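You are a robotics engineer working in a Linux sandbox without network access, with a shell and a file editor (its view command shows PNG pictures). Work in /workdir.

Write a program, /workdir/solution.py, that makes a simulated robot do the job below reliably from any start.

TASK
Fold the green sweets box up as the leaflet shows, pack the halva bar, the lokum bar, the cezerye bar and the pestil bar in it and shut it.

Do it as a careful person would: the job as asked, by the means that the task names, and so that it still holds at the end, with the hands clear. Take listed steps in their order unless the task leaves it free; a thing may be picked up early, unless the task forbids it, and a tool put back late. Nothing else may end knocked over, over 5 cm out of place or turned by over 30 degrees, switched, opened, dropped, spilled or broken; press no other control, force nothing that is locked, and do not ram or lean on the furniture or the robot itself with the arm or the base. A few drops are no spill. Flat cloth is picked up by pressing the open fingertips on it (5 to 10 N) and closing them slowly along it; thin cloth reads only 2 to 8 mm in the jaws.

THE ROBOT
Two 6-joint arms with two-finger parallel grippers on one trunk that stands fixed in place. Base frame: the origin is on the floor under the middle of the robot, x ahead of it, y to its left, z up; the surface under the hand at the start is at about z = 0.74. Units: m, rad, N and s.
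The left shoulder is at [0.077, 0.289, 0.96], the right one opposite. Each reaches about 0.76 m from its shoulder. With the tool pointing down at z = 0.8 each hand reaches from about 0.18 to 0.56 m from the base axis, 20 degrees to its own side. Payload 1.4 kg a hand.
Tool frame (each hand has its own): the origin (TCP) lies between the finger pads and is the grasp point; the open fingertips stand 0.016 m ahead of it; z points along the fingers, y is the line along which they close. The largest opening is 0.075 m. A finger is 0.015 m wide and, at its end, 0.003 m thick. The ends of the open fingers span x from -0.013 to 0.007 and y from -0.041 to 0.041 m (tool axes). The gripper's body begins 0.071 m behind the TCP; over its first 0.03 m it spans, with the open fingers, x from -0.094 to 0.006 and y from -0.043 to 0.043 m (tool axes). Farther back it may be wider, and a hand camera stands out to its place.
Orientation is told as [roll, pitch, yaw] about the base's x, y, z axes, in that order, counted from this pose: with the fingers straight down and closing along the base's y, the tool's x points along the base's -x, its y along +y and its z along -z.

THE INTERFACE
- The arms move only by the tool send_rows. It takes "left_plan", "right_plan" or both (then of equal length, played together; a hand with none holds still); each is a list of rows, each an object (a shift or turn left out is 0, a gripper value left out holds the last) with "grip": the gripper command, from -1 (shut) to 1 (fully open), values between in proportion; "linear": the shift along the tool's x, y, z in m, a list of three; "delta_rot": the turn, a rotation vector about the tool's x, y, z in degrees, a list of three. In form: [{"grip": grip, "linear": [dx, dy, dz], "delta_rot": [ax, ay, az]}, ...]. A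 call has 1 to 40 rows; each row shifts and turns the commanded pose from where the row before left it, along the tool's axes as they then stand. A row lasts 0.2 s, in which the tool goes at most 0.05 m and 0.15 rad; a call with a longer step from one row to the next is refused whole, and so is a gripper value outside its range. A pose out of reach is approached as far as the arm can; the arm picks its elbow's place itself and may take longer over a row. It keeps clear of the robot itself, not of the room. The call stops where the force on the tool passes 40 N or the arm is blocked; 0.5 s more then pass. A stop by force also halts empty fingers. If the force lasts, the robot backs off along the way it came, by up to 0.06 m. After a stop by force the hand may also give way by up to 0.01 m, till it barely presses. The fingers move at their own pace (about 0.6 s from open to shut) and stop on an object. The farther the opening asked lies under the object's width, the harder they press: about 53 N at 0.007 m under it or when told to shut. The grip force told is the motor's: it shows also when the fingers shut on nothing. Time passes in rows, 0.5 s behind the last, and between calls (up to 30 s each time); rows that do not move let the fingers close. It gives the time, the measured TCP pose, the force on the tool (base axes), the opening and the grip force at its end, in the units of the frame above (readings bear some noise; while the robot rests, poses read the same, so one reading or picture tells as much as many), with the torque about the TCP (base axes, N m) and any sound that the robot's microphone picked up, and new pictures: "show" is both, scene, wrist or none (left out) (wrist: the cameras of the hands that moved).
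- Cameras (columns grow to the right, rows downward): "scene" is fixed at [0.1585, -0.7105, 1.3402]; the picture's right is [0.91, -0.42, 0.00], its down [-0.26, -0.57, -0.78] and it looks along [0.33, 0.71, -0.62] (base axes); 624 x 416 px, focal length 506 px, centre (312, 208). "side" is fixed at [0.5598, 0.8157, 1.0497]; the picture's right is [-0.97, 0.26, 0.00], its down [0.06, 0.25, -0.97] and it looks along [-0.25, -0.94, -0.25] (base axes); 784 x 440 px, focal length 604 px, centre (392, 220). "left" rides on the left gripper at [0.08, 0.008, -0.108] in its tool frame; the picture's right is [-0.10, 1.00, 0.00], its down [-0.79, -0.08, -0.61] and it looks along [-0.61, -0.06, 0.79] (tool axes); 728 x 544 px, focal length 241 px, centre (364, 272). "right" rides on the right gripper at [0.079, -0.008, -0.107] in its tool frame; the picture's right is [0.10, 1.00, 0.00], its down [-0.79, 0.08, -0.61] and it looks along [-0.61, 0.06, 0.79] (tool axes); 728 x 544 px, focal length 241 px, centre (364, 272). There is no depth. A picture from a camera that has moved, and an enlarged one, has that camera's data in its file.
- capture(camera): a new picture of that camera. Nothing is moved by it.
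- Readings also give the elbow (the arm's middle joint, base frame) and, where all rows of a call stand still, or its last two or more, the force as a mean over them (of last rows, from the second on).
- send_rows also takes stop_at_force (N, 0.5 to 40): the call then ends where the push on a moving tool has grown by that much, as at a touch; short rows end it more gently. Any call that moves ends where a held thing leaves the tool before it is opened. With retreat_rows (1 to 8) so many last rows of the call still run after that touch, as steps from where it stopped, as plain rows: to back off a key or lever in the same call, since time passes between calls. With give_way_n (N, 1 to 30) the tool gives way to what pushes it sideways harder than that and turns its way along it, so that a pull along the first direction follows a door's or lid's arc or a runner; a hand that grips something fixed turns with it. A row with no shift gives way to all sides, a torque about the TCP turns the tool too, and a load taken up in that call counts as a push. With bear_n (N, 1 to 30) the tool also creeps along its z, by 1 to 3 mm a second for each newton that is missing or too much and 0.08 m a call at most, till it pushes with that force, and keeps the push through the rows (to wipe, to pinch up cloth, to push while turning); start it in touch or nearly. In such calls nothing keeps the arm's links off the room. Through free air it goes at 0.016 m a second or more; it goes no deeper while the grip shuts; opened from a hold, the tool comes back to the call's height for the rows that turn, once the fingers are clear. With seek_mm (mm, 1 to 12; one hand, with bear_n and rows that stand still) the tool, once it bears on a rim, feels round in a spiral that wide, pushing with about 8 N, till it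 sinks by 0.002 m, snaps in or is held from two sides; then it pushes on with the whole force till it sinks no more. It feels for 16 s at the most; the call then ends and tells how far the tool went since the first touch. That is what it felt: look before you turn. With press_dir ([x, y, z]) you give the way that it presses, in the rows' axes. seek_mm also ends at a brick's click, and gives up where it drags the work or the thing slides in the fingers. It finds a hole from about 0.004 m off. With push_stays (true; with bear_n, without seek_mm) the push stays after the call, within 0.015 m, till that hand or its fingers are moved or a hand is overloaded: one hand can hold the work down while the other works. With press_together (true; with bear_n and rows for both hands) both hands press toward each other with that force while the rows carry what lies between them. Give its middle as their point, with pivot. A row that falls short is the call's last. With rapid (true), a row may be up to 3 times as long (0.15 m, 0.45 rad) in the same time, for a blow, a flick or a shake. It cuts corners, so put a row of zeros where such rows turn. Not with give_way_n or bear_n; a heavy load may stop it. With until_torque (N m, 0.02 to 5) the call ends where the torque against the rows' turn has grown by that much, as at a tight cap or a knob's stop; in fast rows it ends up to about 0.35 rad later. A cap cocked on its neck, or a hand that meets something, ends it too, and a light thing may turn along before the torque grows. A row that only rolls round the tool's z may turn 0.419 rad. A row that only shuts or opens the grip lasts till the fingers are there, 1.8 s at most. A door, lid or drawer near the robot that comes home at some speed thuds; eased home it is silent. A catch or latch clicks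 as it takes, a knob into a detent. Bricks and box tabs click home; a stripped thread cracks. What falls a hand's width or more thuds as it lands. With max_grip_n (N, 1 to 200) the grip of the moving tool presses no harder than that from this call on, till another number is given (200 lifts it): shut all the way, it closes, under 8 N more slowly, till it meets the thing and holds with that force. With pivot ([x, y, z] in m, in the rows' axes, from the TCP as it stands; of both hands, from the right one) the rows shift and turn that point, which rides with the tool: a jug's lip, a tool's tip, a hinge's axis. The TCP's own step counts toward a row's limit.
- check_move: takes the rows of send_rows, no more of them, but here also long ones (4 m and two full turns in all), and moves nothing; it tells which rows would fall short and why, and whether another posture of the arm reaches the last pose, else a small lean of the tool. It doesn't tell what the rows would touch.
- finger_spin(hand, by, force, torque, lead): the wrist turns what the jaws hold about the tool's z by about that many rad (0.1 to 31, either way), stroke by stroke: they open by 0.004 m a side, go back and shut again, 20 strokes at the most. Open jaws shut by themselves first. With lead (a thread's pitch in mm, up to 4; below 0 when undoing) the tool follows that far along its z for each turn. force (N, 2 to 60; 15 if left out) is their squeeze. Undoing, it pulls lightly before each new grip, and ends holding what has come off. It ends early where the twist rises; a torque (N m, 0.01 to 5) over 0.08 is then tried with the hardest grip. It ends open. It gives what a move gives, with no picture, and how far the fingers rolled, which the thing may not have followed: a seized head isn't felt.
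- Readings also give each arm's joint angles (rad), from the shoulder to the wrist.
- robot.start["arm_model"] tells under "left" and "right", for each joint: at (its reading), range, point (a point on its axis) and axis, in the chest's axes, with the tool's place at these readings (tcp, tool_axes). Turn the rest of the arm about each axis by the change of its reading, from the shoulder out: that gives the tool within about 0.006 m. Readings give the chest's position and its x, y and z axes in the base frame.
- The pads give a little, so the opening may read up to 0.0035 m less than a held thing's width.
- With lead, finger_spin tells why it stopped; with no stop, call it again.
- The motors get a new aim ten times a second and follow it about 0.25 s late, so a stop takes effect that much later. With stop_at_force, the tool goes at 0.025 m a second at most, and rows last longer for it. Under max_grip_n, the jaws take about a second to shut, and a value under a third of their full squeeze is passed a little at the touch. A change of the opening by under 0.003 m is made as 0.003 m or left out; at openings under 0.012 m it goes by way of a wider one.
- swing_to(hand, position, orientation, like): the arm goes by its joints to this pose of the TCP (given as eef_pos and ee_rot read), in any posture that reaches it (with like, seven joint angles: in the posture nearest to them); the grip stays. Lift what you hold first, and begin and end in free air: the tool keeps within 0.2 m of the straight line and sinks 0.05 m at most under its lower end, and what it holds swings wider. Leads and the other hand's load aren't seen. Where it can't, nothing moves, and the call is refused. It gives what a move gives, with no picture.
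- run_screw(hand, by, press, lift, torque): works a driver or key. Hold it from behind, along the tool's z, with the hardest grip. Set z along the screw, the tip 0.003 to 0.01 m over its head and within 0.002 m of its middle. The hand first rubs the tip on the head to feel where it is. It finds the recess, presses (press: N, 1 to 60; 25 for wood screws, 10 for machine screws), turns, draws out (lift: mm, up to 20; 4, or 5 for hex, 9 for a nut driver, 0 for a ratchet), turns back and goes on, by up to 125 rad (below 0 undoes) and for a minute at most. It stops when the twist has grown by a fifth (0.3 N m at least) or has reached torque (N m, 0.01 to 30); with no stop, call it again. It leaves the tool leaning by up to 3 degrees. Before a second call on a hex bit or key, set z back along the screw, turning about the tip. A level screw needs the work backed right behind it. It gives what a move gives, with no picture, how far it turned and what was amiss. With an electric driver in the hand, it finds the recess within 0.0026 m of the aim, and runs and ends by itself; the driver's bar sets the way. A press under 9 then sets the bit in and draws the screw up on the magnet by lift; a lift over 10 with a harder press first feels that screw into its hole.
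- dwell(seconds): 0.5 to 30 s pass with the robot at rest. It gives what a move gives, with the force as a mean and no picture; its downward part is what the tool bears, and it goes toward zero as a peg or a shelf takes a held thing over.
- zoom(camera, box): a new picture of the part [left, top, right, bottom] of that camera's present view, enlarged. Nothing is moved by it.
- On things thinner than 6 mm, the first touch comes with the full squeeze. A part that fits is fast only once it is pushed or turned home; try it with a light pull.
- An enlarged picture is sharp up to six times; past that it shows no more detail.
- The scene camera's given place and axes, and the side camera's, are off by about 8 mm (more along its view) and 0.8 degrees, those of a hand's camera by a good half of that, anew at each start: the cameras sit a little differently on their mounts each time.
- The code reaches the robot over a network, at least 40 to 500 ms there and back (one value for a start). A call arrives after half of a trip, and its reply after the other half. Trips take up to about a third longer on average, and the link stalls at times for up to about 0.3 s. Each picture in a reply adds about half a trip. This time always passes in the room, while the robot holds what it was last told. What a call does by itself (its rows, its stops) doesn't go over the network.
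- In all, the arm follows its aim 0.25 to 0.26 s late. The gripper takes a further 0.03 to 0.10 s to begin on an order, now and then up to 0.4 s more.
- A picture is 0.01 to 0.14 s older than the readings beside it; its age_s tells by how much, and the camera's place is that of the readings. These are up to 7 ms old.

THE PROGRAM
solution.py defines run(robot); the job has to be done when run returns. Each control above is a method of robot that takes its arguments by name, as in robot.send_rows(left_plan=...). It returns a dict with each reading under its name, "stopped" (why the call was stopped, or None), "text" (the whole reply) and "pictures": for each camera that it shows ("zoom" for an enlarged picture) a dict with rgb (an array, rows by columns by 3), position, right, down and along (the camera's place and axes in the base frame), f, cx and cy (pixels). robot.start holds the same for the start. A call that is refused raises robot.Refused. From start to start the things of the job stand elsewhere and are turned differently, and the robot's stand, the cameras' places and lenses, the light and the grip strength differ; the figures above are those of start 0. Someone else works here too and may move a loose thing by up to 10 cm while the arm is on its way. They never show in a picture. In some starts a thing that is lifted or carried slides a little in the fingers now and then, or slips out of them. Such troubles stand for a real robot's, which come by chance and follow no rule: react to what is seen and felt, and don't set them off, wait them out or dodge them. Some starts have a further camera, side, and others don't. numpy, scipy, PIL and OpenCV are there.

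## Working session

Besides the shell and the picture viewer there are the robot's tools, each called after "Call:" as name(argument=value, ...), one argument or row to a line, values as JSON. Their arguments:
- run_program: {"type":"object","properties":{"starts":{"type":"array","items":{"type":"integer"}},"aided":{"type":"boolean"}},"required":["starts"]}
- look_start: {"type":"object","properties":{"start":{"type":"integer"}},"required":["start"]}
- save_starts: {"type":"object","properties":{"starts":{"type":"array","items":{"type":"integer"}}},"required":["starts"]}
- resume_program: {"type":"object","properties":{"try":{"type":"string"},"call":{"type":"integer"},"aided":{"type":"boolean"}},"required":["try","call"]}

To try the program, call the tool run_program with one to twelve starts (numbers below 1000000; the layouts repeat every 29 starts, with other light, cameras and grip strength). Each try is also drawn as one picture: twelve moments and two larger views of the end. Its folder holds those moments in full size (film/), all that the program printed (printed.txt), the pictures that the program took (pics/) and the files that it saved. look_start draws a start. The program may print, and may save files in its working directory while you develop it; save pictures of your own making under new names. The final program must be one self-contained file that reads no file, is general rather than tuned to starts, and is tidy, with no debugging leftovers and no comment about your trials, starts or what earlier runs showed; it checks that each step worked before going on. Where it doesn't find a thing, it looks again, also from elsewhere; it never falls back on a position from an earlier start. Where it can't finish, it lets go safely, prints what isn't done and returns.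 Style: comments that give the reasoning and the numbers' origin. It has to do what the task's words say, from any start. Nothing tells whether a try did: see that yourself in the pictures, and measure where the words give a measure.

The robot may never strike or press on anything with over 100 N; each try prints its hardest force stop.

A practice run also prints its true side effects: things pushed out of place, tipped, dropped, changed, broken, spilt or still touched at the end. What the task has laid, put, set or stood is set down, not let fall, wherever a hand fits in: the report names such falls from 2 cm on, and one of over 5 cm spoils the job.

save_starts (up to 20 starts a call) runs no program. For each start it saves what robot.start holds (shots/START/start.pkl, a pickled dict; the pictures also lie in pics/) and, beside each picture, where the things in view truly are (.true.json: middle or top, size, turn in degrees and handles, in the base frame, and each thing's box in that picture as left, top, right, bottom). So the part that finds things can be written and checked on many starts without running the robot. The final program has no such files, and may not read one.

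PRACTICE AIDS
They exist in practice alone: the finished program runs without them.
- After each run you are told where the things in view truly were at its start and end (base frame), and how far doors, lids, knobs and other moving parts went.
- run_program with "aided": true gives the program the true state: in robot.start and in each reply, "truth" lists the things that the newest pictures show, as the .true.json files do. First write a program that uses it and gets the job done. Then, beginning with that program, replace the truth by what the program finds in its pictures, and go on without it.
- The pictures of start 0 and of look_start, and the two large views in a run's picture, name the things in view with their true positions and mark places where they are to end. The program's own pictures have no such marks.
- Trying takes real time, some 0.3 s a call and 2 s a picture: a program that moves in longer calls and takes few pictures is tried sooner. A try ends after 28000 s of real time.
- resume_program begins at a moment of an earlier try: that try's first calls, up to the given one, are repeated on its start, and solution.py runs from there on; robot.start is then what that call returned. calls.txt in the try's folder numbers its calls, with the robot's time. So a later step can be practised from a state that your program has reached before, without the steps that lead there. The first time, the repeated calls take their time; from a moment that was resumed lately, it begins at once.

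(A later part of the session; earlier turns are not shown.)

```bash
cd /workdir; sed -n 1,260p dev/fold.py
```

```text
# ---------------------------------------------------------------- a fingertip on a panel
def _finger_edges():
    """Points along the four long edges of a finger: x, y from the pad, z."""
    up = np.r_[np.arange(0, 0.016, 0.001), np.arange(0.016, 0.047, 0.002)]
    thick = 0.0025 + 0.17 * up + 0.25 * np.maximum(up - 0.026, 0)
    front, rear = 0 * up + 0.006, -0.0053 - 0.85 * up
    return np.concatenate([np.c_[x, y, TIP[2] - up] for x, y in ((front, 0 * up), (front, thick), (rear, 0 * up), (rear, 0.0013 + thick / 2))])
FINGER_EDGES = _finger_edges()
SHUT_EDGES = np.r_[FINGER_EDGES, FINGER_EDGES * [1, -1, 1]]

def within(name, uv):
    """Whether points in the flat blank's axes lie on a panel (its convex hull)."""
    ring = cv2.convexHull(PANELS[name]['outline'].astype(np.float32))[:, 0].astype(float)
    t = np.roll(ring, -1, 0) - ring
    return np.all(uv @ np.c_[t[:, 1], -t[:, 0]].T <= np.sum(ring * np.c_[t[:, 1], -t[:, 0]], 1) + 1e-7, -1)

def normal(box, name, face=-1):
    return face * box.frames()[0][NAMES.index(name)][:, 2]

def way_off(box, name, face=-1):
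    """The way off a panel's face: along its normal, but never down into the table."""
    away = normal(box, name, face)
    away[2] = max(away[2], 0)
    return away / np.linalg.norm(away)

def touch(box, name, spot, R, opening, face=-1, finger=None):
    """TCP places, one for each R, at which a fingertip lies on a face of a panel (-1: the box's outside) at `spot` (mm).
    Where the finger's shank meets the panel's edge first, it stays that much short.
    `finger` is the side (+-1 along the tool's y) of the one that touches, if the jaws are open.
    Also gives the places of contact in the flat blank's axes."""
    Rs, ts = box.frames()
    Rp, t = Rs[NAMES.index(name)], ts[NAMES.index(name)]
    if finger is None:
        rays, tip = SHUT_EDGES @ R.transpose(0, 2, 1), R @ TIP
    else:
        side = np.stack([1 + 0 * finger, finger, 1 + 0 * finger], -1)[:, None]
        rays = ((FINGER_EDGES + [0, opening / 2, 0]) * side) @ R.transpose(0, 2, 1)
        tip = R @ TIP + R[..., 1] * finger[:, None] * opening / 2
    p = box.at(*spot, 0, name) - tip
    # The tip stays a centimetre under the panel's highest edge, so that this can't slip off it.
    brim = (PANELS[name]['outline'] @ Rp[2, :2]).max() + t[2]
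    away = way_off(box, name, face)
    p[:, 2] = np.maximum(np.minimum(p[:, 2], brim - 0.010 - 0.1 * min(brim - TABLE, 0.04) + 0.022 * away[2] - tip[:, 2]), box.pos[2] - rays[..., 2].min(1))
    local, d = (p[:, None] + rays - t) @ Rp, away @ Rp
    shift = (face * CARD / 2 - local[..., 2]) / d[2]
    hits = local[..., :2] + shift[..., None] * d[:2]
    shift = np.where(within(name, hits), shift, 0)
    return p + shift.max(1)[:, None] * away, hits[np.arange(len(p)), shift.argmax(1)]

def lever(name, uv):
    """How far points of a panel are from its crease."""
    x, y, _ = PANELS[name]['axis']
    return np.abs((uv - PANELS[name]['pivot'][:2]) @ [-y, x])

# A crease bent this far (degrees) ... keeps this much; past about 115 degrees it is crushed and keeps more.
PEAKS, KEPT = (0, 12, 42, 106, 138, 160), (0, 0, 17, 56, 78, 90)
def keeps(peak):
    return np.interp(peak, PEAKS, KEPT)

def turns(angles, axis):
    return rv(np.radians(angles)[:, None] * np.eye(3)[axis])

# ---------------------------------------------------------------- strokes
class Stroke:
    """A move in many variants. keys(box, k) lists its steps for the variants k; the first and last are in free air.
    `touching` names the panels that the fingers are meant to meet."""
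    def __init__(self, box, keys, cost, touching):
        steps = keys(box, np.arange(len(cost)))
        self.box, self.keys, self.touching = box, keys, touching
        self.limit = dict.fromkeys(HANDS, 2.0)     # the ease that something else allows each hand and variant
        self.held = len(steps)                     # for how many steps the other hand holds the box
        self.helper = None                         # the stroke that it does after that
        self.cost = cost + np.max([s.cost + 0 * cost for s in steps], 0)
        hardest = int(np.argmax([np.abs(s.push).max() for s in steps]))
        self.samples = [steps[i] for i in sorted({*np.linspace(0, len(steps) - 1, 9).astype(int), 1, hardest})]
        # How well the hand clears the box itself is the same wherever the box lies.
        self.bound = np.full(len(cost), 1.3)
        for s in self.samples:
            k, balls = np.flatnonzero(self.bound > 0), hand_balls(s.opening)
            if len(k):
                c = s.p[k, None] + balls[:, :3] @ s.R[k].transpose(0, 2, 1)
                self.bound[k] = np.minimum(self.bound[k], clearance(c, balls[:, 3], panel_blocks(s.box), touching))
    def rate(self, W, h, box, quick=False, most=60, mate=NOBODY):
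        """The best variants for a hand, with their ease less their cost; reach sifts them before clearance does."""
        samples = [s if box is self.box else s.carried(self.box, box) for s in (self.samples[2::3] if quick else self.samples)]
        score = np.minimum(self.bound, self.limit[h])
        k = np.flatnonzero(score > 0.15)
        score = score[k]
        for step in ('reach', 'clearance'):
            for s in samples:
                if len(k):
                    new = (W.hands[h].chain.ik(s.p[k], s.R[k])[1] - 0.03) / 0.2 if step == 'reach' else ease(W, h, s.p[k], s.R[k], s.opening, s.box, mate, self.touching, 0.1, s.push[k])
                    score = np.minimum(score, new)
                    k, score = k[score > 0.15], score[score > 0.15]
            if step == 'reach' and mate is not NOBODY and len(k):
                s = samples[len(samples) // 2]
                score = np.minimum(score, ease(W, h, s.p[k], s.R[k], s.opening, s.box, mate, self.touching, 0.1, s.push[k]))
                k, score = k[score > 0.15], score[score > 0.15]
            order = np.argsort(self.cost[k] - score)
            if step == 'reach':
                order = order[:150:3] if quick else order[:400]
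            k, score = k[order], score[order]
        return [(worth, h, i) for worth, i in zip(score - self.cost[k], k[:most])]
    def steps(self, box, i):
        return [s.one() for s in self.keys(box, np.array([i]))]

def sweep(W, h, steps):
    """The balls of an arm along a stroke."""
    return shape_of(W, h, [steps[j] for j in np.linspace(0, len(steps) - 1, 11).astype(int)])

def press_poses(W, h, places, states, mate, force):
    """Poses of the shut fingers on these places (listed best first), best first, each with its worth."""
    i, lean, toward, spin = grid(np.arange(len(places)), (12, 26, 38, 50), np.arange(0, 360, 30), np.arange(0, 360, 24))
    R = leaning(lean, toward, spin)
    p = np.array(places)[i] - apply(R, lowest_corner(R))
    cost = 0.002 * lean + 0.02 * i
    _, room, joints = W.hands[h].chain.ik(p, R)
    score = np.minimum((room - 0.03) / 0.2, 1.3)
    if len(mate[0]):
        # Crossed arms lock each other in: each wrist has to keep to its own side of the other.
        apart = (joints[:, 1, 1, None] - mate[0][:, 4 - ARM_BALLS, 1]) * (1 if h == 'left' else -1)
        score = np.minimum(score, 0.4 + apart.min(1) / 0.1)
    for box, who in [(states[0], (mate[0][::max(1, len(mate[0]) - 1)], [], mate[2]))] + [(b, NOBODY) for b in states[1:]] + [(states[0], mate)]:
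        k = np.flatnonzero(score > 0.15)
        k = k[np.argsort((cost - score)[k])]
        if who is mate:
            score[k[150:]], k = 0, k[:150]
        if len(k):
            score[k] = np.minimum(score[k], ease(W, h, p[k], R[k], 0.0, box, who, ROLL * int(places[0][2] > TABLE + 0.02), floor=0.15, push=np.r_[-force * UP, 0, 0, 0]))
    return [(score[k] - cost[k], (p[k], R[k])) for k in np.argsort(cost - score)[:4] if score[k] > 0.15]

def look_again(W, h):
    """A last look from a hand before it touches the box; if that has been moved, the stroke has to be planned anew."""
    before = W.box
    W.loosen(0.002, 1)
    look(W, [h])
    if max(np.linalg.norm(W.box.at(0, y) - before.at(0, y)) for y in (-100, 100)) > 0.025:
        raise Trouble('the box has moved')

def press(W, h, pose):
    """Come down on the box from just above, looking first, and keep it pressed on the table."""
    before = W.box
    look_again(W, h)
    p, R = carried(pose, before, W.box)
    move(W, h, [Key(p + 0.004 * UP, R)] + [Key(p, R, loads=[(-u * HOLD * UP, TIP)]) for u in (0.2, 0.6, 1)])
    W.hands[h].holds = True

HOLD = 14.0
def pair(W, stroke, box, spots):
    """The best hand and variant for a stroke with the box at this place, and poses for the other hand on the spots."""
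    options = sorted(sum((stroke.rate(W, h, box) for h in HANDS), []), reverse=True)
    best = -9, None, None, None
    for worth, h, i in options[:1] + options[2:40:7]:
        if worth < best[0] + 0.15:
            break
        if not spots:
            return worth, h, i, None
        steps = stroke.steps(box, i)
        if stroke.helper:
            worth = min(worth, max(stroke.helper.rate(W, other(h), box, mate=sweep(W, h, steps[stroke.held - 2:-5])), default=(-9,))[0])
        steps = steps[:stroke.held]
        states = [steps[j].box for j in np.linspace(0, len(steps) - 4, 6).astype(int)]
        poses = press_poses(W, other(h), [box.at(*s) for s in spots], states, sweep(W, h, steps), HOLD)
        if poses and min(worth, poses[0][0]) > best[0]:
            best = min(worth, poses[0][0]), h, i, poses
    return best

# ---------------------------------------------------------------- sliding the box to where a stroke is easy
def shifted(box, d):
    """The box moved by x, y (m) and turned (degrees)."""
    return Box(box.pos + [d[0], d[1], 0], Rz(d[2]) @ box.R, box.ang)

def slide_path(W, d):
    """The steps of a slide, which turns the box before, while or after shifting it, or None. The box must
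    meet nothing on the way, and its floor must stay where the table is known to be."""
    Rs, ts = W.box.frames()
    rim = (ts[E_PANEL] + apply(Rs[E_PANEL], E_POINT))[::3] - W.box.pos
    end = shifted(W.box, d)
    if any(cv2.pointPolygonTest(W.table, end.at(x, y)[:2].tolist(), False) < 0 for x in (-90, 90) for y in (-60, 60)):
        return None
    for corner in np.array([np.array(d) / 2, (d[0], d[1], 0), (0, 0, d[2])]):
        path = np.concatenate([np.linspace(a, b, int(np.abs((b - a) / [0.02, 0.02, 7]).max()) + 2) for a, b in ((0 * corner, corner), (corner, d))])
        points = np.array([W.box.pos + [x, y, 0] + rim @ Rz(turn).T for x, y, turn in path])
        gap = np.min([block_gap(points, 0, b).min(1) for b in (TRUNK['plate'], TRUNK['column'], *W.things.values())], 0)
        if gap.min() >= min(0.012, gap[0] - 0.001):
            return path
    return None

def handles(box):
    """Places where the jaws can pinch a standing wall: panel, spot and the bearing of its outside."""
    out = [('side' + t, (s * 120, y), 90 - 90 * s) for t, s in SIDES for y in (0, -30, 30) if box.ang['side' + t] > 55]
    return out + [('front', (x, -90), -90) for x in (0, -40, 40) if min(box.ang[n] for n in ('front', 'top', 'inner')) > 80]

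def drag_stroke(box, path):
    """The open fingertips press on the floor and take the box along, since they grip it twice as well as the table does."""
    out, side, flip = grid(np.arange(0, 180, 20), np.arange(-40, 41, 10), (90, -90))
    R_all = turns(out, 2) @ turns(side, 0) @ turns(flip, 2) @ R0
    def keys(box, k):
        def key(d, press, ahead=np.zeros(3)):
            b = shifted(box, d)
            R, pull = b.R @ R_all[k], 0.3 * ahead * [1, 1, 0] / (np.linalg.norm(ahead[:2]) + 0.001)
            return Key(b.at(0, 0, 1.5) - apply(R, lowest_corner(R) * [1, 0, 1]), R, 0.06, b, [(press * (pull - UP), TIP)])
        on = [key(path[0], press) for press in (2, 6, 12)] + [key(b, 12, b - a) for a, b in zip(path, path[1:])] + [key(path[-1], press) for press in (8, 2)]
        return [on[0].off(z * UP) for z in (0.025, 0.005)] + on + [on[-1].off(z * UP) for z in (0.006, 0.03)]
    return Stroke(box, keys, 0.003 * np.abs(side), ())

def slide_stroke(box, path, only=None):
    """The jaws pinch a wall and take the box along, lifted a little so that they don't press it on the table."""
    grips = [g for g in handles(box) if only in (None, g[0])]
    if not grips:
        return drag_stroke(box, path)
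    j, side, flip = grid(np.arange(len(grips)), np.arange(-40, 41, 10), (90, -90))
    out = np.array([g[2] for g in grips])[j]
    R_all = turns(out, 2) @ turns(side, 0) @ turns(flip, 2) @ R0
    def keys(box, k):
        def key(d, lift, opening):
            b = shifted(box, d)
            R = b.R @ R_all[k]
            return Key(np.array([b.at(*spot, 0, name) for name, spot, _ in grips])[j[k]] + lift * UP - R @ TIP, R, max(opening, 0.004), b, ask=opening)
        first = [key(path[0], 0.05, 0.034), key(path[0], 0, 0.034)] + [key(path[0], 0, 0)] * 5
        return first + [key(d, 0.004, 0) for d in path] + [key(path[-1], 0, 0)] + [key(path[-1], z, 0.034) for z in (0, 0, 0.05)]
    return Stroke(box, keys, 0.003 * np.abs(side) + 0.03 * (j % 3 > 0), [g[0] for g in grips] + ['top', 'inner'])

def better_place(W, stroke, spots, now):
    """The slide that makes a stroke easiest for the least effort, or None; found by sampling ever closer round the best."""
    def effort(d):
        return 0.1 + 1.2 * np.hypot(d[0], d[1]) + 0.002 * abs(d[2])
    found = []
    for spread in (1, 1.5, 0.5, 0.3):
        middle = max(found)[1] if found and spread < 1 else np.r_[(np.array([0.38, 0]) - W.box.pos[:2]) / 2, 0]
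        tries = middle + spread * RNG.normal(0, 1, (200, 3)) * [0.04, 0.06, 30]
        for d in itertools.islice((d for d in tries if slide_path(W, d) is not None), 20):
            b = shifted(W.box, d)
            worths = [max(stroke.rate(W, h, b, True), default=(-1,))[0] for h in HANDS]
            if stroke.helper:
                worths = np.minimum(worths, [max(stroke.helper.rate(W, other(h), b, True), default=(-1,))[0] for h in HANDS])
            if spots:
                far = [np.linalg.norm(b.pos[:2] - W.hands[other(h)].chain.foot[:2]) for h in HANDS]
                worths = np.minimum(worths, (0.64 - np.array(far)) / 0.1)
            found.append((min(max(worths), 1.0) - effort(d), tuple(d)))
    best = now, None
    for guess, d in sorted(found, reverse=True)[:8]:
        if guess > best[0] + 0.1:
            worth = min(pair(W, stroke, shifted(W.box, d), spots)[0], pair(W, slide_stroke(W.box, slide_path(W, d)), W.box, ())[0] + 0.4, 1.0) - effort(d)
            best = max(best, (worth, d), key=lambda o: o[0])
    return best[1]

def slide(W, d):
    reached = perform(W, slide_stroke(W.box, slide_path(W, d)), may_slide=False, max_grip_n=20)
    W.box = reached.box.with_(W.box.ang)
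    W.loosen(0.008, 3)
    observe(W)

def choose(W, stroke, spots=(), may_slide=True):
    """As `pair`, after sliding the box to a better place if that pays."""
    # Where a stroke has failed, another variant of it gets its chance.
    stroke.cost = stroke.cost + RNG.uniform(0, W.whim, len(stroke.cost))
    worth, h, i, poses = pair(W, stroke, W.box, spots)
    for _ in range(3):
```

```bash
cd /workdir; sed -n 260,520p dev/fold.py
```

```text
    for _ in range(3):
        d = better_place(W, stroke, spots, worth) if may_slide and worth < 0.55 else None
        if d is None:
            break
        note('SLIDE', round(worth, 2), np.round(d, 3))
        slide(W, d)
        worth, h, i, poses = pair(W, stroke, W.box, spots)
        if worth > 0.3:
            break
    note('READY', str(h), i, round(worth, 2))
    return worth, h, i, poses

def get_ready(W, stroke, spots=(), may_slide=True):
    """Bring one hand to the stroke's start and set the other on the floor at one of the spots. Gives hand and variant."""
    _, h, i, poses = choose(W, stroke, spots, may_slide)
    if h is None:
        raise Trouble('out of reach')
    g, steps = other(h), stroke.steps(W.box, i)[:stroke.held]
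    holder, mate = W.hands[g], sweep(W, h, steps)
    p, R = holder.true()
    stays = min(ease(W, g, p[None] + 0.004 * UP, R[None], holder.width, s.box, mate, ROLL * int(p[2] > TABLE + 0.04), push=holder.push)[0] for s in steps[::4])
    if spots and holder.holds and stays > 0.7 and min(np.linalg.norm(W.box.at(*s) - holder.tip()) for s in spots) < 0.025:
        way = find_way(W, h, (steps[0].p, steps[0].R), steps[0].opening)
        if way is not None:
            follow_way(W, h, way, steps[0].opening)
            return h, i
    let_go(W, g)
    if not spots and stays < 0.9:
        park(W, g, mate)
    travel(W, h, (steps[0].p, steps[0].R), steps[0].opening)
    if not spots:
        return h, i
    for _, (p, R) in poses:
        way = find_way(W, g, (p + 0.02 * UP, R), 0.0)
        if way is not None:
            follow_way(W, g, way, 0.0)
            press(W, g, (p, R))
            return h, i
    raise Trouble('no way for the holding hand')

def push_stroke(box, name, spots, there, back, carry=0.0, crush=0.0, face=-1, touching=(), count=2500):
    """Shut fingertips push a panel through `there`, a list of crease angles, press on it with the force `crush`, and let it
    come `back`. While the panel is low the finger's shank carries its edge by friction, pressing against it with `carry`."""
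    path = there + back
    j = RNG.integers(len(spots), size=count)
    lean, toward, spin, follow = (RNG.uniform(0, 1, (count, 4)) ** [0.7, 1, 1, 2] * [52, 360, 360, 0.6]).T
    R_all = box.R.T @ leaning(lean, toward, spin)
    # The hand may turn along with the panel by the share `follow`.
    turned = [lg(box.R.T @ box.with_(a).frames()[0][NAMES.index(name)] @ box.with_(path[len(path) // 3]).frames()[0][NAMES.index(name)].T @ box.R) for a in path]
    def keys(box, k):
        out = []
        for angles, turn in zip(path, turned):
            b, R = box.with_(angles), box.R @ rv(follow[k, None] * turn) @ R_all[k]
            p, uv = np.zeros((len(k), 3)), np.zeros((len(k), 2))
            for n in np.unique(j[k]):
                p[j[k] == n], uv[j[k] == n] = touch(b, name, spots[n], R[j[k] == n], 0.0, face)
            outward, away = normal(b, name, face), way_off(b, name, face)
            key = Key(p, R, 0.0, b, [(-carry * np.clip(-outward[2] / 0.5 - 0.3, 0, 1) * away, TIP)])
            # Bad are a contact near the crease, a finger that points away from the face, and one that overhangs a low edge.
            key.into, key.cost = -away, 30 * np.maximum(lever(name, np.array(spots[0]) / 1000) - 0.004 - lever(name, uv), 0)
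            key.cost += 0.3 * np.maximum(R[..., 2] @ outward, 0)
            key.rise = np.clip(-2 * outward[2], 0, 1) * np.clip((outward[2] + 0.94) * 8, 0, 1)
            if outward[2] < -0.6:
                rays = SHUT_EDGES @ R.transpose(0, 2, 1)
                height, ahead = rays[..., 2] - rays[..., 2].min(1, keepdims=True), -rays @ away
                ramp = np.degrees((np.where(height < 0.004, ahead, -1).max(1) - np.where(height < 0.018, ahead, -1).max(1)) / 0.014)
                key.cost += 0.004 * (25 - np.degrees(-R[..., 2] @ away)).clip(0) + 0.04 * np.maximum(-12 - ramp, 0)
            out.append(key)
        def off(key):
            return [key.off(-0.007 * key.into), key.off(-0.009 * key.into - 0.035 * key.R[..., 2])]
        ends, peak = off(out[0])[::-1] + off(out[-1]), out[len(there) - 1]
        # Leaning the force downward, as far as friction allows, keeps it from shoving the box.
        down = (peak.into - 0.4 * UP) / np.linalg.norm(peak.into - 0.4 * UP)
        hard = [peak.plus(u * crush * down) for u in (0.25, 0.5, 0.75, 1, 1, 1, 1, 0.6, 0.25) if crush]
        for key in out[len(there):]:
            key.into = None
        return ends[:2] + out[:len(there)] + hard + out[len(there):] + ends[2:]
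    return Stroke(box, keys, 0.002 * lean + 0.04 * j + 0.15 * follow, (name, *touching))

def jaw_axes(out, tilt, side, flip):
    """Tool axes, in the box's, with the jaws closing along the bearing `out`; `tilt` lifts the outer finger."""
    return Rz(out) @ Ry(-tilt) @ turns(side, 0) @ turns(flip, 2) @ R0

def jaw_tip(out, side, flip, which, opening):
    """The lowest corner of the outer (1) or inner (-1) finger's pad, in tool axes."""
    R = jaw_axes(out, 0, side, flip)
    return np.c_[lowest_corner(R)[:, 0], which * np.sign(R[..., 1] @ Rz(out)[:, 0]) * opening / 2, 0 * side + TIP[2]]

def scoop_stroke(box, name, edges, out, span, rise, press=25.0, split=False):
    """One fingertip presses the card on the table, the other, `span` away, squeezes a panel's cut edge and lifts it
    by friction as the hand tilts."""
    wide = span + 0.009
    j, side, flip = grid(np.arange(len(edges)), np.arange(-40, 41, 8), (90, -90))
    def keys(box, k):
        o = box.R @ Rz(out)[:, 0]
        def tip(which, w):
            return jaw_tip(out, side[k], flip[k], which, w)
        def edge(b):
            return np.array([b.at(*e, -1.5, name) for e in edges])[j[k]]
        # The inner fingertip stays where it is set down; the outer one starts on the table.
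        foot = edge(box) * [1, 1, 0] + (box.pos[2] + CARD / 2) * UP - span * o
        under = edge(box)[0, 2] - (box.pos[2] - CARD / 2)
        def key(b, inner, outer, opening=None):
            d = edge(b)[0] - foot[0]
            d = np.array([d @ o, d[2]])
            R = box.R @ jaw_axes(out, np.degrees(np.arctan2(d[1], d[0]) - np.arcsin(under / np.linalg.norm(d))), side[k], flip[k])
            w = opening or np.sqrt(d @ d - under ** 2)
            return Key(foot - apply(R, tip(-1, w)), R, w, b, [(-inner * press * UP, tip(-1, w)), (-outer * press * UP, tip(1, w))], opening or 0.0)
        down = key(box, 0.15, 0.15, wide)
        steps = [down.off(0.02 * UP), down.off(0.004 * UP), down, key(box, 0.5, 0.5, wide)] + [key(box, 0.5, 0.5) for _ in range(4)]
        steps[-1].least = span - 0.018
        for n, a in enumerate(np.linspace(0, rise, int(rise / 5) + 1)):
            b = box.with_({name: box.ang[name] + a})
            steps.append(key(b, 1, 0))
            if split and n % 2: steps[-1].least = 0.001
        rest = box.with_({name: max(keeps(b.ang[name]), box.ang[name])})
        end = key(b, 0.3, 0, wide)
        return steps + [end, end.off(0.006 * UP + 0.003 * o, box=rest), end.off(0.03 * UP + 0.003 * o, box=rest)]
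    return Stroke(box, keys, 0.004 * np.abs(side) + 0.03 * j, (name,))

def roll_stroke(box, reach=30):
    """One finger of the open jaws pushes the inner wall over and down, `reach` mm from its crease; the other
    catches the front wall from outside, and in the end the two pinch the double wall. The tabs have to slide over the
    floor for that, which lifts the inner wall by 2 or 3 mm: so the hand rocks by 16 degrees while it squeezes."""
    far, lean, flip, most = grid((42, 56, 70), np.arange(-20, 21, 10), (90, -90), (22, 30, 38))
    x, side = np.sign(flip) * far, -np.sign(flip) * lean
    start = np.array([box.ang[n] for n in ROLL])
    curl = max(start[1] + start[2] + 15, 60)
    def state(over):
        top = max(start[1], np.interp(over, (0, 100, 130, 158, 168, 180), (0, 68, 88, 88, 75, 68)))
        return np.interp(over, (60, 100, 130, 152), (76, 84, 88, 90)), top, over - top
    path = [*np.linspace(start, state(curl), 7)] + [state(a) for a in np.linspace(curl, 158, 14)[1:]]
    def keys(box, k):
        def key(angles, tilt, down=5.0):
            b, over = box.with_(dict(zip(ROLL, angles))), angles[1] + angles[2]
            R = box.R @ turns(tilt + 0 * side[k], 0) @ jaw_axes(90, 0, side[k], flip[k])
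            lead = np.sign(R[..., 1] @ box.R[:, 1])
            p = np.zeros((len(k), 3))
            for n in np.unique(x[k]):
                m = x[k] == n
                p[m] = touch(b, 'inner', (n, -118.3 - reach), R[m], 0.0, finger=lead[m])[0]
            # The other finger comes down well outside the front wall and only then closes in on it, with its tip or its pad.
            along, outward = R[..., 1] * lead[:, None], normal(b, 'front')
            to_brim = b.at(0, -111.5, -1.5, 'front') - p - R @ TIP
            gap = max((to_brim @ outward / -(along @ outward)).max(), -np.sum(to_brim * along, 1).min()) + np.interp(over, (100, 128), (0.012, 0))
            w = gap if over > 90 else np.clip(gap, 0.03, 0.05)
            if over > 122:
                return Key(p - along * w / 2, R, w, b, [(-down * UP, TIP)], ask=w if over < 160 else 0.0)
            out = Key(p - along * w / 2, R, w, b, [(-normal(b, 'inner') * over / 70, TIP)])
            out.into = -normal(b, 'inner')
            return out
        def tilt(angles):
            """Both pads stick, so the outer one has to stay at one height on the front wall."""
            _, y, z = box.local(box.with_(dict(zip(ROLL, angles))).at(0, -118.3 - reach, -1.5, 'inner'))
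            return np.minimum(most[k], np.degrees(np.arctan2(z - 16, y + 68)))
        out = [key(a, tilt(a)) for a in path]
        pinch = [key(state(a), t, 2.0) for a, t in ((161, 4), (161, 4), (164, 0), (168, -4), (174, -8), (180, -12), (180, -12))]
        bare = box.copy(**dict.fromkeys((*ROLL, 'fear+', 'fear-'), 0))
        def heel(u, z, force=0.0, opening=0.0):
            R = box.R @ turns(np.full(len(k), -6 + 3 * u), 0) @ jaw_axes(90, 0, (1 - u) * side[k] - u * 27 * np.sign(flip[k]), flip[k])
            tips = np.array([box.at(n, -63.5 - 60 * opening, z) for n in x[k]])
            key = Key(tips - R @ TIP, R, max(opening, 0.009), bare, [(-force * UP, HEEL)], ask=opening)
            key.grip = 8
            return key
        first = out[0]
        away = way_off(first.box, 'inner')
        return ([first.off(0.009 * away - 0.03 * first.R[..., 2]), first.off(0.007 * away)] + out + pinch
                + [heel(u, 18) for u in (0, 0, 0.5, 1)] + [heel(1, z, f) for z, f in ((16, 4), (13, 9), (11, 14), (10, 20), (10, 26), (10, 31), (10, 12), (11, 2))]
                + [heel(1, z, 0, w) for z, w in ((11, 0.02), (13, 0.045), (22, 0.07), (45, 0.07), (80, 0.07))])
    return Stroke(box, keys, 0.003 * np.abs(lean - 10) + 0.002 * np.abs(far - 56) + 0.004 * np.abs(most - 30), ROLL + ('fear+', 'fear-'))
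HEEL = np.array([-0.094, 0, -0.071])

def lid_state(total):
    """How a bend spreads over the creases of the back wall and the lid: the back wall goes first."""
    lid = max(0.2 * total, total - 90)
    return {'back': total - lid, 'lid': lid}

def lift_stroke(box, rise=90):
    """The jaws pinch a wing lightly, so that it can turn between them, and take the lid over far enough to stay upright."""
    s, y, side, flip, follow = grid((1, -1), (200, 180), np.arange(-40, 41, 10), (90, -90), (0.45, 0.6, 0.75))
    upright = box.with_({'wing+': 90, 'wing-': 90})
    def keys(box, k):
        def key(a, opening, lift=0.0, out=0.0):
            b = Box(box.pos, box.R, {**upright.ang, **lid_state(a)})
            R = box.R @ turns(follow[k] * a, 0) @ jaw_axes(0, 0, side[k], flip[k])
            spots = np.array([b.at(n * 112, m, -out, 'wing' + '-+'[int(n > 0)]) for n, m in zip(s[k], y[k])])
            return Key(spots - lift * R[..., 2] - R @ TIP, R, max(opening, 0.004), b, ask=opening)
        rest = keeps(lid_state(rise)['back']) + keeps(lid_state(rise)['lid']) + 4
        return ([key(0, 0.046, 0.045, 8), key(0, 0.046, 0, 8)] + [key(0, 0, 0, out) for out in (8, 4, 0, 0, 0)]
                + [key(a, 0) for a in (*np.linspace(0, rise, 14)[1:], *np.linspace(rise, rest, 6)[1:])]
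                + [key(rest, 0.046, 0, 8)] * 2 + [key(rest, 0.046, 0.04, 8)])
    return Stroke(box, keys, 0.002 * np.abs(side) + 0.3 * (0.75 - follow), ('wing+', 'wing-'))

def seat_stroke(box):
    """The end of the shut fingers, set level across the double wall, presses its top down."""
    x, side, across, yaw = grid((-60, -40, -20, 0, 20, 40, 60), np.arange(-40, 41, 10), (-8, 0, 8, 16), (-30, -15, 0, 15, 30, 150, 165, 180, 195, 210))
    R_all = turns(-across, 0) @ turns(side, 1) @ jaw_axes(90, 0, 0 * side, yaw)
    def keys(box, k):
        R = box.R @ R_all[k]
        key = Key(np.array([box.at(n, -61.5, 47.5) for n in x[k]]) - apply(R, lowest_corner(R) * [0, 1, 1]), R, 0.0, box)
        return [key.off(0.03 * UP), key.off(0.007 * UP)] + [key.plus(-f * UP) for f in (3, 8, 14, 20, 26, 29, 12, 2)] + [key.off(0.006 * UP), key.off(0.03 * UP)]
    # What counts is how level the fingertip's end lies across the wall; its inner corner may be a little lower.
    slope = np.degrees(np.arctan(R_all[:, 2, 0] / R_all[:, 1, 0]))
    return Stroke(box, keys, 0.003 * np.abs(side) + 0.001 * np.abs(x) + 0.02 * np.abs(slope + 3) + 0.3 * np.abs(np.sin(np.radians(yaw))), ROLL)

def lid_over(box, total):
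    """The back wall's and the lid's creases when the lid is pushed over: the wall goes on until it meets the ears."""
    lid = max(box.ang['lid'], total - 90.5)
    return {'back': total - lid, 'lid': lid}

# The flap's tip passes the front wall's top when the lid is 163 degrees over, and clears it if it is bent by 98 degrees or more.
# The back wall gives way and the box may slide, so the finger goes 9 mm farther. At 167 it has to leave.
TUCKING = (155, 155, 155, 155, 159, 162, 165, 167)
def tuck_stroke(box, bent=118):
    """Shut fingertips push the flap in until it is `bent` that far, and keep it so while the lid comes down."""
    x, lean, toward, spin = grid((0, 30, -30), (36, 44, 52), np.arange(-130, -49, 20), np.arange(0, 360, 15))
    R_all, loose = leaning(lean, toward, spin), min(box.ang['flap'], bent)
    def keys(box, k):
        def key(total, flap):
            R, b = box.R @ R_all[k], box.with_({'back': 90.5, 'lid': total - 90.5, 'flap': flap})
            p, uv = np.zeros((len(k), 3)), np.zeros((len(k), 2))
            for n in np.unique(x[k]):
                p[x[k] == n], uv[x[k] == n] = touch(b, 'flap', (n, 260), R[x[k] == n], 0.0)
            # The crease takes about 0.06 N there for each degree.
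            out = Key(p, R, 0.0, b, [(-0.06 * (flap - loose + 6) * normal(b, 'flap'), TIP)])
            out.cost = 30 * np.maximum(0.019 - lever('flap', uv), 0)
            return out
        on = [key(*state) for state in zip(TUCKING[:1] + TUCKING, np.minimum(np.linspace(loose, 2 * bent - loose, 9), bent))]
        away = normal(on[0].box, 'flap')
        return ([on[0].off(d * away) for d in (0.025, 0.005)] + on[1:]
                + [on[-1].off(z * UP - y * box.R[:, 1]) for y, z in ((0.008, 0.004), (0.016, 0.008), (0.03, 0.014), (0.06, 0.035))])
    return Stroke(box, keys, 0.002 * np.abs(toward + 90) + 0.002 * np.abs(x) + 0.004 * np.abs(lean - 45), ('flap', 'lid'))

GRASP = np.array([0.0, 0.0, 0.010])     # the tool point that is put 4 mm over a bar's middle
# The hand leans along the bar, and takes it at or beside its middle. For a far bar the jaws may also come askew
# or tilted: they set it straight as they shut.
BAR_SIDE, BAR_FLIP, BAR_END, BAR_ALONG, BAR_ASKEW, BAR_TILT = grid(np.arange(-48, 49, 8), (90, -90), (90, -90), (0, 0.014, -0.014), (0, 18, -18, 35, -35), (0, 14, -14))
BAR_COST = 0.002 * np.abs(BAR_SIDE) + 5 * np.abs(BAR_ALONG) + 0.016 * np.abs(BAR_ASKEW) + 0.035 * np.abs(BAR_TILT)
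BAR_AXES = jaw_axes(90, 0, BAR_SIDE, BAR_FLIP)
def bar_key(middle, R, k, lift, opening, box, ask=None):
    middle, R = middle + R[..., 0] * BAR_ALONG[k, None], R @ BAR_AXES[k]
    return Key(middle + (0.004 + lift) * UP - R @ GRASP, R, opening, box, ask=ask)

def pick_stroke(box, name, bar, opening):
    def keys(box, k):
        def key(lift, opening, ask=None):
            return bar_key(bar[0], bar[1] @ turns(BAR_ASKEW[k], 2) @ turns(BAR_TILT[k], 0), k, lift, opening, box, ask)
        return [key(z, opening) for z in (0.06, 0.025, 0)] + [key(z, 2 * BAR[1], 0.0) for z in (0, 0.02, 0.055)]
    return Stroke(box, keys, BAR_COST + 2 * (opening < 0.05) * (BAR_ASKEW != 0), (name,))

def put_stroke(box, spot, turn=0.0):
    """Set a bar down with its middle at `spot` (mm, the box's axes), along the box's y or turned from that."""
    def keys(box, k):
        def key(lift, opening, ask=None):
            return bar_key(box.at(*spot), box.R @ turns(BAR_END[k] + turn, 2), k, lift, opening, box, ask)
        return [key(z, 2 * BAR[1], 0.0) for z in (0.07, 0.05, 0.024, 0.004, 0)] + [key(z, 0.039) for z in (0, 0.022, 0.07)]
    return Stroke(box, keys, BAR_COST, ('side+', 'side-'))
```

```bash
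cd /workdir; cat dev/core.py
```

```text
# ---------------------------------------------------------------- hands
HANDS = ('left', 'right')
TABLE = 0.74
TIP = np.array([0.0, 0.0, 0.016])
PEAK = np.array([0.006, 0.0, 0.0155])
OPEN = 0.075

def carried(pose, before, after):
    """Poses that have moved with the box."""
    Q = after.R @ before.R.T
    return after.pos + (pose[0] - before.pos) @ Q.T, Q @ pose[1]

class Key:
    """One step of a hand, for one variant or an array of them: the true pose, the jaws' opening, the state of the
    box then, and the force and torque that the hand exerts. `loads` lists (force, tool point at which it acts)."""
    def __init__(self, p, R, opening=0.0, box=None, loads=(), ask=None):
        self.p, self.R, self.opening, self.box = p, R, opening, box
        self.ask = opening if ask is None else ask
        self.cost = 0.0
        self.into = None          # the way into a panel that resists with an unknown force
        self.rise = 0.0           # how steeply the finger has to rise with that panel's edge
        self.grip = None          # the force that the jaws are to be limited to from here on
        self.least = 0.0          # the opening under which the jaws have missed what they should hold
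        self.push = np.zeros(p.shape[:-1] + (6,))
        for force, point in loads:
            self.push[..., :3] += force
            self.push[..., 3:] += np.cross(apply(R, point), force)
    def one(self):
        key = Key(self.p[0], self.R[0], self.opening, self.box, ask=self.ask)
        key.push, key.into, key.rise, key.least, key.grip = self.push[0], self.into, self.rise, self.least, self.grip
        return key
    def plus(self, force):
        key = Key(self.p, self.R, self.opening, self.box, [(force, TIP)], self.ask)
        key.push += self.push
        return key
    def carried(self, before, after):
        """The same step when the box is at another place."""
        key = Key(*carried((self.p, self.R), before, after), self.opening, after.with_(self.box.ang), ask=self.ask)
        key.push = (self.push.reshape(-1, 3) @ before.R @ after.R.T).reshape(self.push.shape)
        return key
    def following(self, box):
        """The same step when the box has slid a little."""
        key = copy.copy(self)
        key.p, key.box = self.p + box.pos - self.box.pos, Box(box.pos, self.box.R, self.box.ang)
        return key
    def off(self, shift, opening=None, box=None):
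        """The same pose, shifted and without load."""
        return Key(self.p + shift, self.R, self.opening if opening is None else opening, box or self.box)

class Hand:
    load = NO_LOAD                    # balls round what it carries, in tool axes
    def __init__(self, start, name):
        self.name, self.chain = name, Chain(start, name)
        self.q = self.chain.q0.copy()
        self.slack = np.zeros(6)      # side of the gear play that each joint rests on, -1 to 1
        self.read(start)
        self.cmd = self.q.copy()      # joint angles of the commanded pose
        self.sense = np.zeros(6)      # side of the friction band that the command is on
        self.band = np.array([[-6, -25, -26, -14, -10, -11], [6, 25, 10, 17, 10, 11]]) / 1000
        self.aim = self.q.copy()      # joint angles wanted at the end of the last move
        self.push = np.zeros(6)       # force and torque about the TCP that it is to exert
        self.extra = np.zeros(3)      # the part of that force which makes up for a panel's resistance
        self.opening = OPEN
        self.holds = None             # the panel that it presses on the table
        self.err = np.zeros(24)
    def read(self, r):
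        self.stands_at(np.array(r[self.name + '_eef_pos'], float), rot_of(r[self.name + '_ee_rot']), np.array(r[self.name + '_joint angles'], float)[JOINTS])
        self.force = np.array(r[self.name + '_ft_force'], float)
        self.width = float(r[self.name + '_grip_width'])
    def stands_at(self, p_read, R_read, q):
        """The pose is told more finely than the joint angles, so these are fitted to it."""
        self.p_read, self.R_read = p_read, R_read
        p, R, J = self.chain.jac(q)
        q = q + np.linalg.solve(J.T @ J + 1e-5 * np.eye(6), J.T @ np.r_[p_read - p, lg(R_read @ R.T)])
        self.travel = np.abs(q - self.q)
        self.slack = np.clip(self.slack + (q - self.q) / 0.012, -1, 1)
        self.q = q
    def true(self, q=None, err=None, slack=None):
        q = self.q if q is None else q
        e = self.err if err is None else err
        slack = self.slack if slack is None else slack
        p, R = self.chain.fk(q + e[:6] + e[6:12] * slack)
        return p + e[12:15] + R @ e[18:21], rv(e[15:18]) @ R
    def camera(self, err=None):
        e = self.err if err is None else err
        p, R = self.true(err=e)
        Q = rv(e[21:24])
        return p + R @ (PEAK + Q @ (self.eye[0] - PEAK)), R @ Q @ self.eye[1]
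    def key(self, q=None):
        s = Key(*self.true(q), self.width, ask=self.opening)
        s.push = self.push
        return s
    def tip(self, point=TIP):
        p, R = self.true()
        return p + R @ point
    def solve(self, p, R, slack):
        """Joint readings at which the hand truly has this pose."""
        e = self.err
        shift = e[:6] + e[6:12] * slack
        q, room, _ = self.chain.ik(p - e[12:15] - R @ e[18:21], rv(-e[15:18]) @ R)
        return q - shift, room
    def command(self, q, sense, push):
        lo, hi = self.band
        q = self.chain.loaded(q, push) if np.any(push) else q
        return np.clip(q + (lo + hi) / 2 + sense * (hi - lo) / 2, self.chain.lo + 0.01, self.chain.hi - 0.01)
    def told(self, p, R, push):
        """Roughly the pose that is commanded when the hand truly has this one."""
        return self.chain.fk(self.command(self.solve(p, R, 0)[0], 0, push))
    def learn(self, before):
        """A move against next to no force shows how far each joint trails its command."""
        miss = self.aim - self.q
        for j in np.flatnonzero((np.abs(self.sense) == 1) & (((self.q - before) * self.sense > 0.004) | (miss * self.sense > 0))):
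            self.band[int(self.sense[j] > 0), j] += 0.5 * np.clip(miss[j], -0.012, 0.012)
        middle, half = np.clip(self.band.mean(0), -0.04, 0.04), np.clip((self.band[1] - self.band[0]) / 2, 0.002, 0.05)
        self.band = np.array([middle - half, middle + half])
    def follow(self, poses, pushes):
        """Commands that lead the hand through true poses, each a friction band ahead of the joints."""
        out, slack = [], self.slack.copy()
        if not np.any(self.push):
            self.aim = self.q
        for i, (p, R) in enumerate(poses):
            q, room = self.solve(p, R, slack)
            if room < 0:
                note('out of reach', self.name, np.round(p, 3), round(room, 3))
            slack = np.clip(slack + (q - self.aim) / 0.012, -1, 1)
            self.sense = np.clip(self.sense + (q - self.aim) / 0.002, -1, 1)
            self.aim = q
            self.push = np.array(pushes[i], float)
            out.append(self.command(q, self.sense, self.push))
        return out
    def rows(self, commands):
        out = []
        for q in commands:
            (p0, Ra), (p1, Rb) = self.chain.fk(self.cmd), self.chain.fk(q)
            w = lg(Ra.T @ Rb)
            n = int(max(np.linalg.norm(p1 - p0) / 0.049, np.linalg.norm(w) / 0.148)) + 1
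            for i in range(n):
                out.append({'linear': ((Ra @ rv(w * i / n)).T @ (p1 - p0) / n).tolist(), 'delta_rot': np.degrees(w / n).tolist()})
            self.cmd = q
        return out

def between(a, b, point=TIP, step=0.02, turn=6.0, least=1):
    """Poses from a (left out) to b that move the given tool point along a straight line."""
    (pa, Ra), (pb, Rb) = a, b
    ta, tb, w = pa + Ra @ point, pb + Rb @ point, lg(Rb @ Ra.T)
    n = max(least, int(max(np.linalg.norm(tb - ta) / step, np.degrees(np.linalg.norm(w)) / turn)) + 1)
    out = []
    for u in np.arange(1, n + 1) / n:
        R = rv(u * w) @ Ra
        out.append((ta + u * (tb - ta) - R @ point, R))
    return out

def pose_at(P, R, point=TIP):
    return np.asarray(P, float) - R @ point, R

FINE = (0.012, 0.006, 0.003, 0.002, 0.0015)      # how far from its expected place an edge is sought, round by round
WIDE = (0.03, 0.02) + FINE
class World:
    """The robot and one Kalman filter over the box, both arms' errors and the fixed cameras' errors."""
    NB = 4 + len(HINGES)
    def __init__(self, robot):
        self.robot, self.last = robot, robot.start
        self.hands = {h: Hand(robot.start, h) for h in HANDS}
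        self.fixed = {c: View(p) for c, p in robot.start['pictures'].items() if c not in HANDS}
        self.cam_err = {c: np.zeros(6) for c in self.fixed}
        sd = [0.05, 0.05, 0.002, 0.3] + [0.002] * len(HINGES)
        self.slot = {}
        for h, hand in self.hands.items():
            v = View(robot.start['pictures'][h])
            hand.eye = hand.mount = (v.pos - hand.p_read) @ hand.R_read, hand.R_read.T @ v.R
            self.slot[h] = slice(len(sd), len(sd) + 24)
            sd += [0.015, 0.015, 0.02, 0.035, 0.035, 0.035] + [0.004, 0.003, 0.003, 0.008, 0.008, 0.012] + LOCAL_SD + [0.004] * 3 + [0.007] * 3
        for c in self.fixed:
            self.slot[c] = slice(len(sd), len(sd) + 6)
            sd += [0.01] * 3 + [0.012] * 3
        self.P = np.diag(np.square(sd))
        self.cameras = [*HANDS, *self.fixed]
        self.box, self.table = None, None
        self.things = {}              # blocks round the leaflet and the bars that lie outside the box
        self.packed = {}              # the place across the box (mm) of each bar in it
        self.free = set()             # the creases that have been worked and aren't locked, so that they may move
        self.clicks, self.slipped = 0, False
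        self.tries = Counter()        # how often each step has been tried
        self.whim = 0.0               # how much chance counts in the choice of a stroke
    def took(self, r):
        self.last = r
        for h, hand in self.hands.items():
            before = hand.tip()
            hand.read(r)
            if hand.holds:
                # The fingertip grips the card better than the table does, so it moves only along with the box.
                self.box = Box(self.box.pos + (hand.tip() - before) * [1, 1, 0], self.box.R, self.box.ang)
            keep = np.exp(-np.linalg.norm(hand.travel) / 0.6)
            k = np.arange(12, 18) + self.slot[h].start
            hand.err[12:18] *= keep
            self.P[k] *= keep
            self.P[:, k] *= keep
            self.P[k, k] += (1 - keep ** 2) * np.square(LOCAL_SD)
        return r
    def play(self, commands, opening=None, rest=2, **options):
        plans = {h: self.hands[h].rows(c) for h, c in commands.items()}
        for h, w in (opening or {}).items():
            w = np.atleast_1d(w)
            self.hands[h].opening = w[-1]
            plans[h] = plans.get(h) or [{} for _ in w]
            for i, width in enumerate(w):
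                plans[h][i * len(plans[h]) // len(w)]['grip'] = float(np.clip(2 * width / OPEN - 1, -1, 1))
        n = max(map(len, plans.values())) + rest
        for i in range(0, n, 40):
            part = {h + '_plan': [dict(row) for row in (p + [{'linear': [0, 0, 0]}] * n)[i:min(n, i + 40)]] for h, p in plans.items()}
            r = self.took(self.robot.send_rows(**part, **options))
            if any(w in r['text'] for w in ('click','thud','crack')): note('SOUND',[l for l in r['text'].split('\n') if any(w in l for w in ('click','thud','crack'))],[k for k in r if 'sound' in k])
            self.clicks += r['text'].count('click')
            self.slipped = 'left the tool' in (r['stopped'] or '')
            # A row that falls short does no harm if the arm catches up by the last one.
            short = ' '.join(re.findall(r'out of reach[^:]*: row ([\d ]+)', r['text'])).split()
            if short: note('SHORT', [l[-120:] for l in r['text'].split('\n') if 'reach' in l])
            if r['stopped'] or str(min(n - i, 40)) in short:
                note('STOP', r['stopped'] and r['stopped'][:70], [r[h + '_ft_force'] for h in HANDS])
                # A stop makes the measured poses the commanded ones, so a hand that holds the box down has to press anew.
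                for h, hand in self.hands.items():
                    if r['stopped'] or h in plans:
                        push, hand.cmd, hand.aim, hand.push = hand.push, hand.q.copy(), hand.q.copy(), np.zeros(6)
                        if hand.holds and h not in plans and self.slipped:
                            self.took(self.robot.send_rows(**{h + '_plan': hand.rows(hand.follow([hand.true()] * 2, [push / 2, push]))}))
                return False
        return True
    def shift_state(self, dx):
        b = self.box
        self.box = Box(b.pos + dx[:3], axis_turn((0, 0, 1), dx[3]) @ b.R, {n: b.ang[n] + np.degrees(d) for n, d in zip(HINGES, dx[4:])})
        for h, hand in self.hands.items():
            hand.err += dx[self.slot[h]]
        for c in self.fixed:
            self.cam_err[c] += dx[self.slot[c]]
    def loosen(self, shift, turn, creases=0.0):
        """The box may have shifted (m) and turned, and its free creases may have moved (degrees), by about this much."""
        creases = np.radians(creases) * np.array([n in self.free for n in HINGES])
        self.P[:self.NB, :self.NB] += np.diag(np.square(np.r_[shift, shift, 0, np.radians(turn), creases]))
    def pin(self, angles):
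        """Creases that are locked at known angles."""
        k = [4 + HINGES.index(n) for n in angles]
        self.box, self.free = self.box.with_(angles), self.free - set(angles)
        self.P[k], self.P[:, k], self.P[k, k] = 0, 0, 0.01 ** 2
    def place_view(self, camera, pic):
        """The view at its corrected place, and how that place depends on the filter's state."""
        v = View(pic)
        H = np.zeros((6, len(self.P)))
        if camera in self.hands:
            hand = self.hands[camera]
            R = v.R @ hand.mount[1].T
            hand.stands_at(v.pos - R @ hand.mount[0], R, hand.q)
            v.pos, v.R = hand.camera()
            for j in range(24):
                p, R = hand.camera(hand.err + 1e-5 * np.eye(24)[j])
                H[:, self.slot[camera].start + j] = np.r_[p - v.pos, lg(R @ v.R.T)] / 1e-5
            v.noise = [0.0003] * 3 + [0.002] * 3
        else:
            e = self.cam_err[camera]
            v.pos, v.R = self.fixed[camera].pos + e[:3], rv(e[3:]) @ self.fixed[camera].R
            H[:, self.slot[camera]] = np.eye(6)
            v.noise = [0.0003] * 3 + [0.0002] * 3
        v.H, v.camera = H, camera
        balls = [shape_of(self, h) for h in HANDS]
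        v.balls = np.concatenate([b[0][0] for b in balls]), np.concatenate([b[2] for b in balls])
        v.range, v.green = np.linalg.norm(v.pos - self.box.pos), np.clip(v.feat[..., 0] / 0.1, -1, 1) * unhidden(v)
        return v
    def trial(self, views, guesses, reaches=FINE, moved=0.0):
        """The state fitted to pictures from the best of some guesses at the box, which may have `moved` that far unseen."""
        P = self.P + np.diag(np.square(np.r_[moved, moved, 0, 5 * moved, np.zeros(len(self.P) - 4)]))
        H = np.vstack([np.eye(self.NB, len(P))] + [v.H for v in views])
        S = H @ P @ H.T + np.diag(np.square([1e-5] * self.NB + sum((v.noise for v in views), [])))
        K, trials = P @ H.T @ np.linalg.inv(S), []
        for box in guesses:
            placed_views = [copy.copy(v) for v in views]
            z, S_after, good, seen, fitted = fit(box, placed_views, S, reaches)
            trials.append(SimpleNamespace(box=box, z=z, step=K @ z, P=P - K @ (S - S_after) @ K.T, good=good, seen=seen, fitted=fitted, views=placed_views, moved=moved,
                                          score=good.sum() - 0.3 * seen.sum() + 0.15 * green_covered(fitted, placed_views), share=good.sum() / max(seen.sum(), 60)))
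        return max(trials, key=lambda t: t.score + 4 * (t is trials[0]))
    def accept(self, trial, views):
        self.box, self.P = trial.box, (trial.P + trial.P.T) / 2
        self.shift_state(trial.step)
        for v, d in zip(views, trial.z[self.NB:].reshape(-1, 6)):
            v.pos, v.R = v.pos + d[:3], rv(d[3:]) @ v.R
LOCAL_SD = [0.0015] * 3 + [0.006] * 3

def fit(box, views, prior, reaches):
    """The step of the box's pose, its creases and each camera's pose that makes the outlines match."""
    nb = World.NB
    x = np.zeros(len(prior))
    stiffness = np.linalg.inv(prior)
    first = [(v.pos.copy(), v.R.copy()) for v in views]
    def place(x):
        for i, (v, (p, R)) in enumerate(zip(views, first)):
            d = x[nb + 6 * i:nb + 6 * i + 6]
            v.pos, v.R = p + d[:3], rv(d[3:]) @ R
        return Box(box.pos + x[:3], axis_turn((0, 0, 1), x[3]) @ box.R, {n: box.ang[n] + np.degrees(d) for n, d in zip(HINGES, x[4:])})
    for reach in reaches:
        b = place(x)
        Rs, ts = b.frames()
        rs, Js, ws, noises, panels, seen = [], [], [], [], [], []
        for i, v in enumerate(views):
            e = visible_edges(v, (Rs, ts))
            off, w = find_edges(v, e, reach)
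            m = w > 0
            k, scale = E_PANEL[e['k'][m]], e['scale'][m]
            P = ts[k] + np.einsum('nij,nj->ni', Rs[k], e['flat'][m])
            q, n = (P - v.pos) @ v.R, e['normal'][m]
            g = np.c_[n, -np.sum(n * q[:, :2], 1) / q[:, 2]] @ v.R.T    # metres across the edge per metre of the point
            J = np.zeros((len(P), len(x)))
            J[:, :3], J[:, 3] = g, np.cross(P - b.pos, g)[:, 2]
            for j, name in enumerate(HINGES):
                R, t = Rs[j + 1], ts[j + 1]
                J[:, 4 + j] = RIDES[j + 1, k] * (np.cross(P - t - R @ PANELS[name]['pivot'], g) @ (R @ PANELS[name]['axis']))
            J[:, nb + 6 * i:nb + 6 * i + 6] = -np.c_[g, np.cross(P - v.pos, g)]
            rs.append(-off[m] / scale), Js.append(J), ws.append(w[m]), noises.append(np.hypot(0.0005, 0.7 / scale))
            panels.append(k), seen.append(E_PANEL[e['k']])
        r, J, weight, noise, panel, seen = map(np.concatenate, (rs, Js, ws, noises, panels, seen))
        dx = np.zeros(len(x))
        for width in (reach, reach / 2, reach / 4, reach / 4):
            c = np.maximum(width, noise)
            w = 0.5 * weight / (1 + ((r + J @ dx) / c) ** 2) ** 2 / c ** 2
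            A = J.T @ (J * w[:, None]) + stiffness
            dx = -np.linalg.solve(A, J.T @ (w * r) + stiffness @ x)
        x += dx
    good = np.abs(r + J @ dx) < 1.5 * noise
    return x, np.linalg.inv(A), np.bincount(panel[good], minlength=len(NAMES)), np.bincount(seen, minlength=len(NAMES)), place(x)

def green_covered(box, views):
    """The area of green that the box covers in the pictures, less that of other colours, in squares of 4 mm."""
    total = 0
    for v in views:
        step = max(0.004 * v.f / v.range, 3)
        uv = np.stack(np.meshgrid(*[np.arange(0, n, step) for n in v.size]), -1).reshape(-1, 2).astype(int)
        uv = uv[first_hit(box.frames(), v.pos, v.rays(uv))[1] >= 0]
        total += v.green[uv[:, 1], uv[:, 0]].sum() * (step * v.range / v.f / 0.004) ** 2
    return total

def _rides():
    M = np.eye(len(NAMES))
    for i, n in enumerate(NAMES[1:], 1):
        M[:, i] += M[:, NAMES.index(PANELS[n]['parent'])]
    return M
RIDES = _rides()   # RIDES[a, b] is 1 where panel b moves with crease a
```

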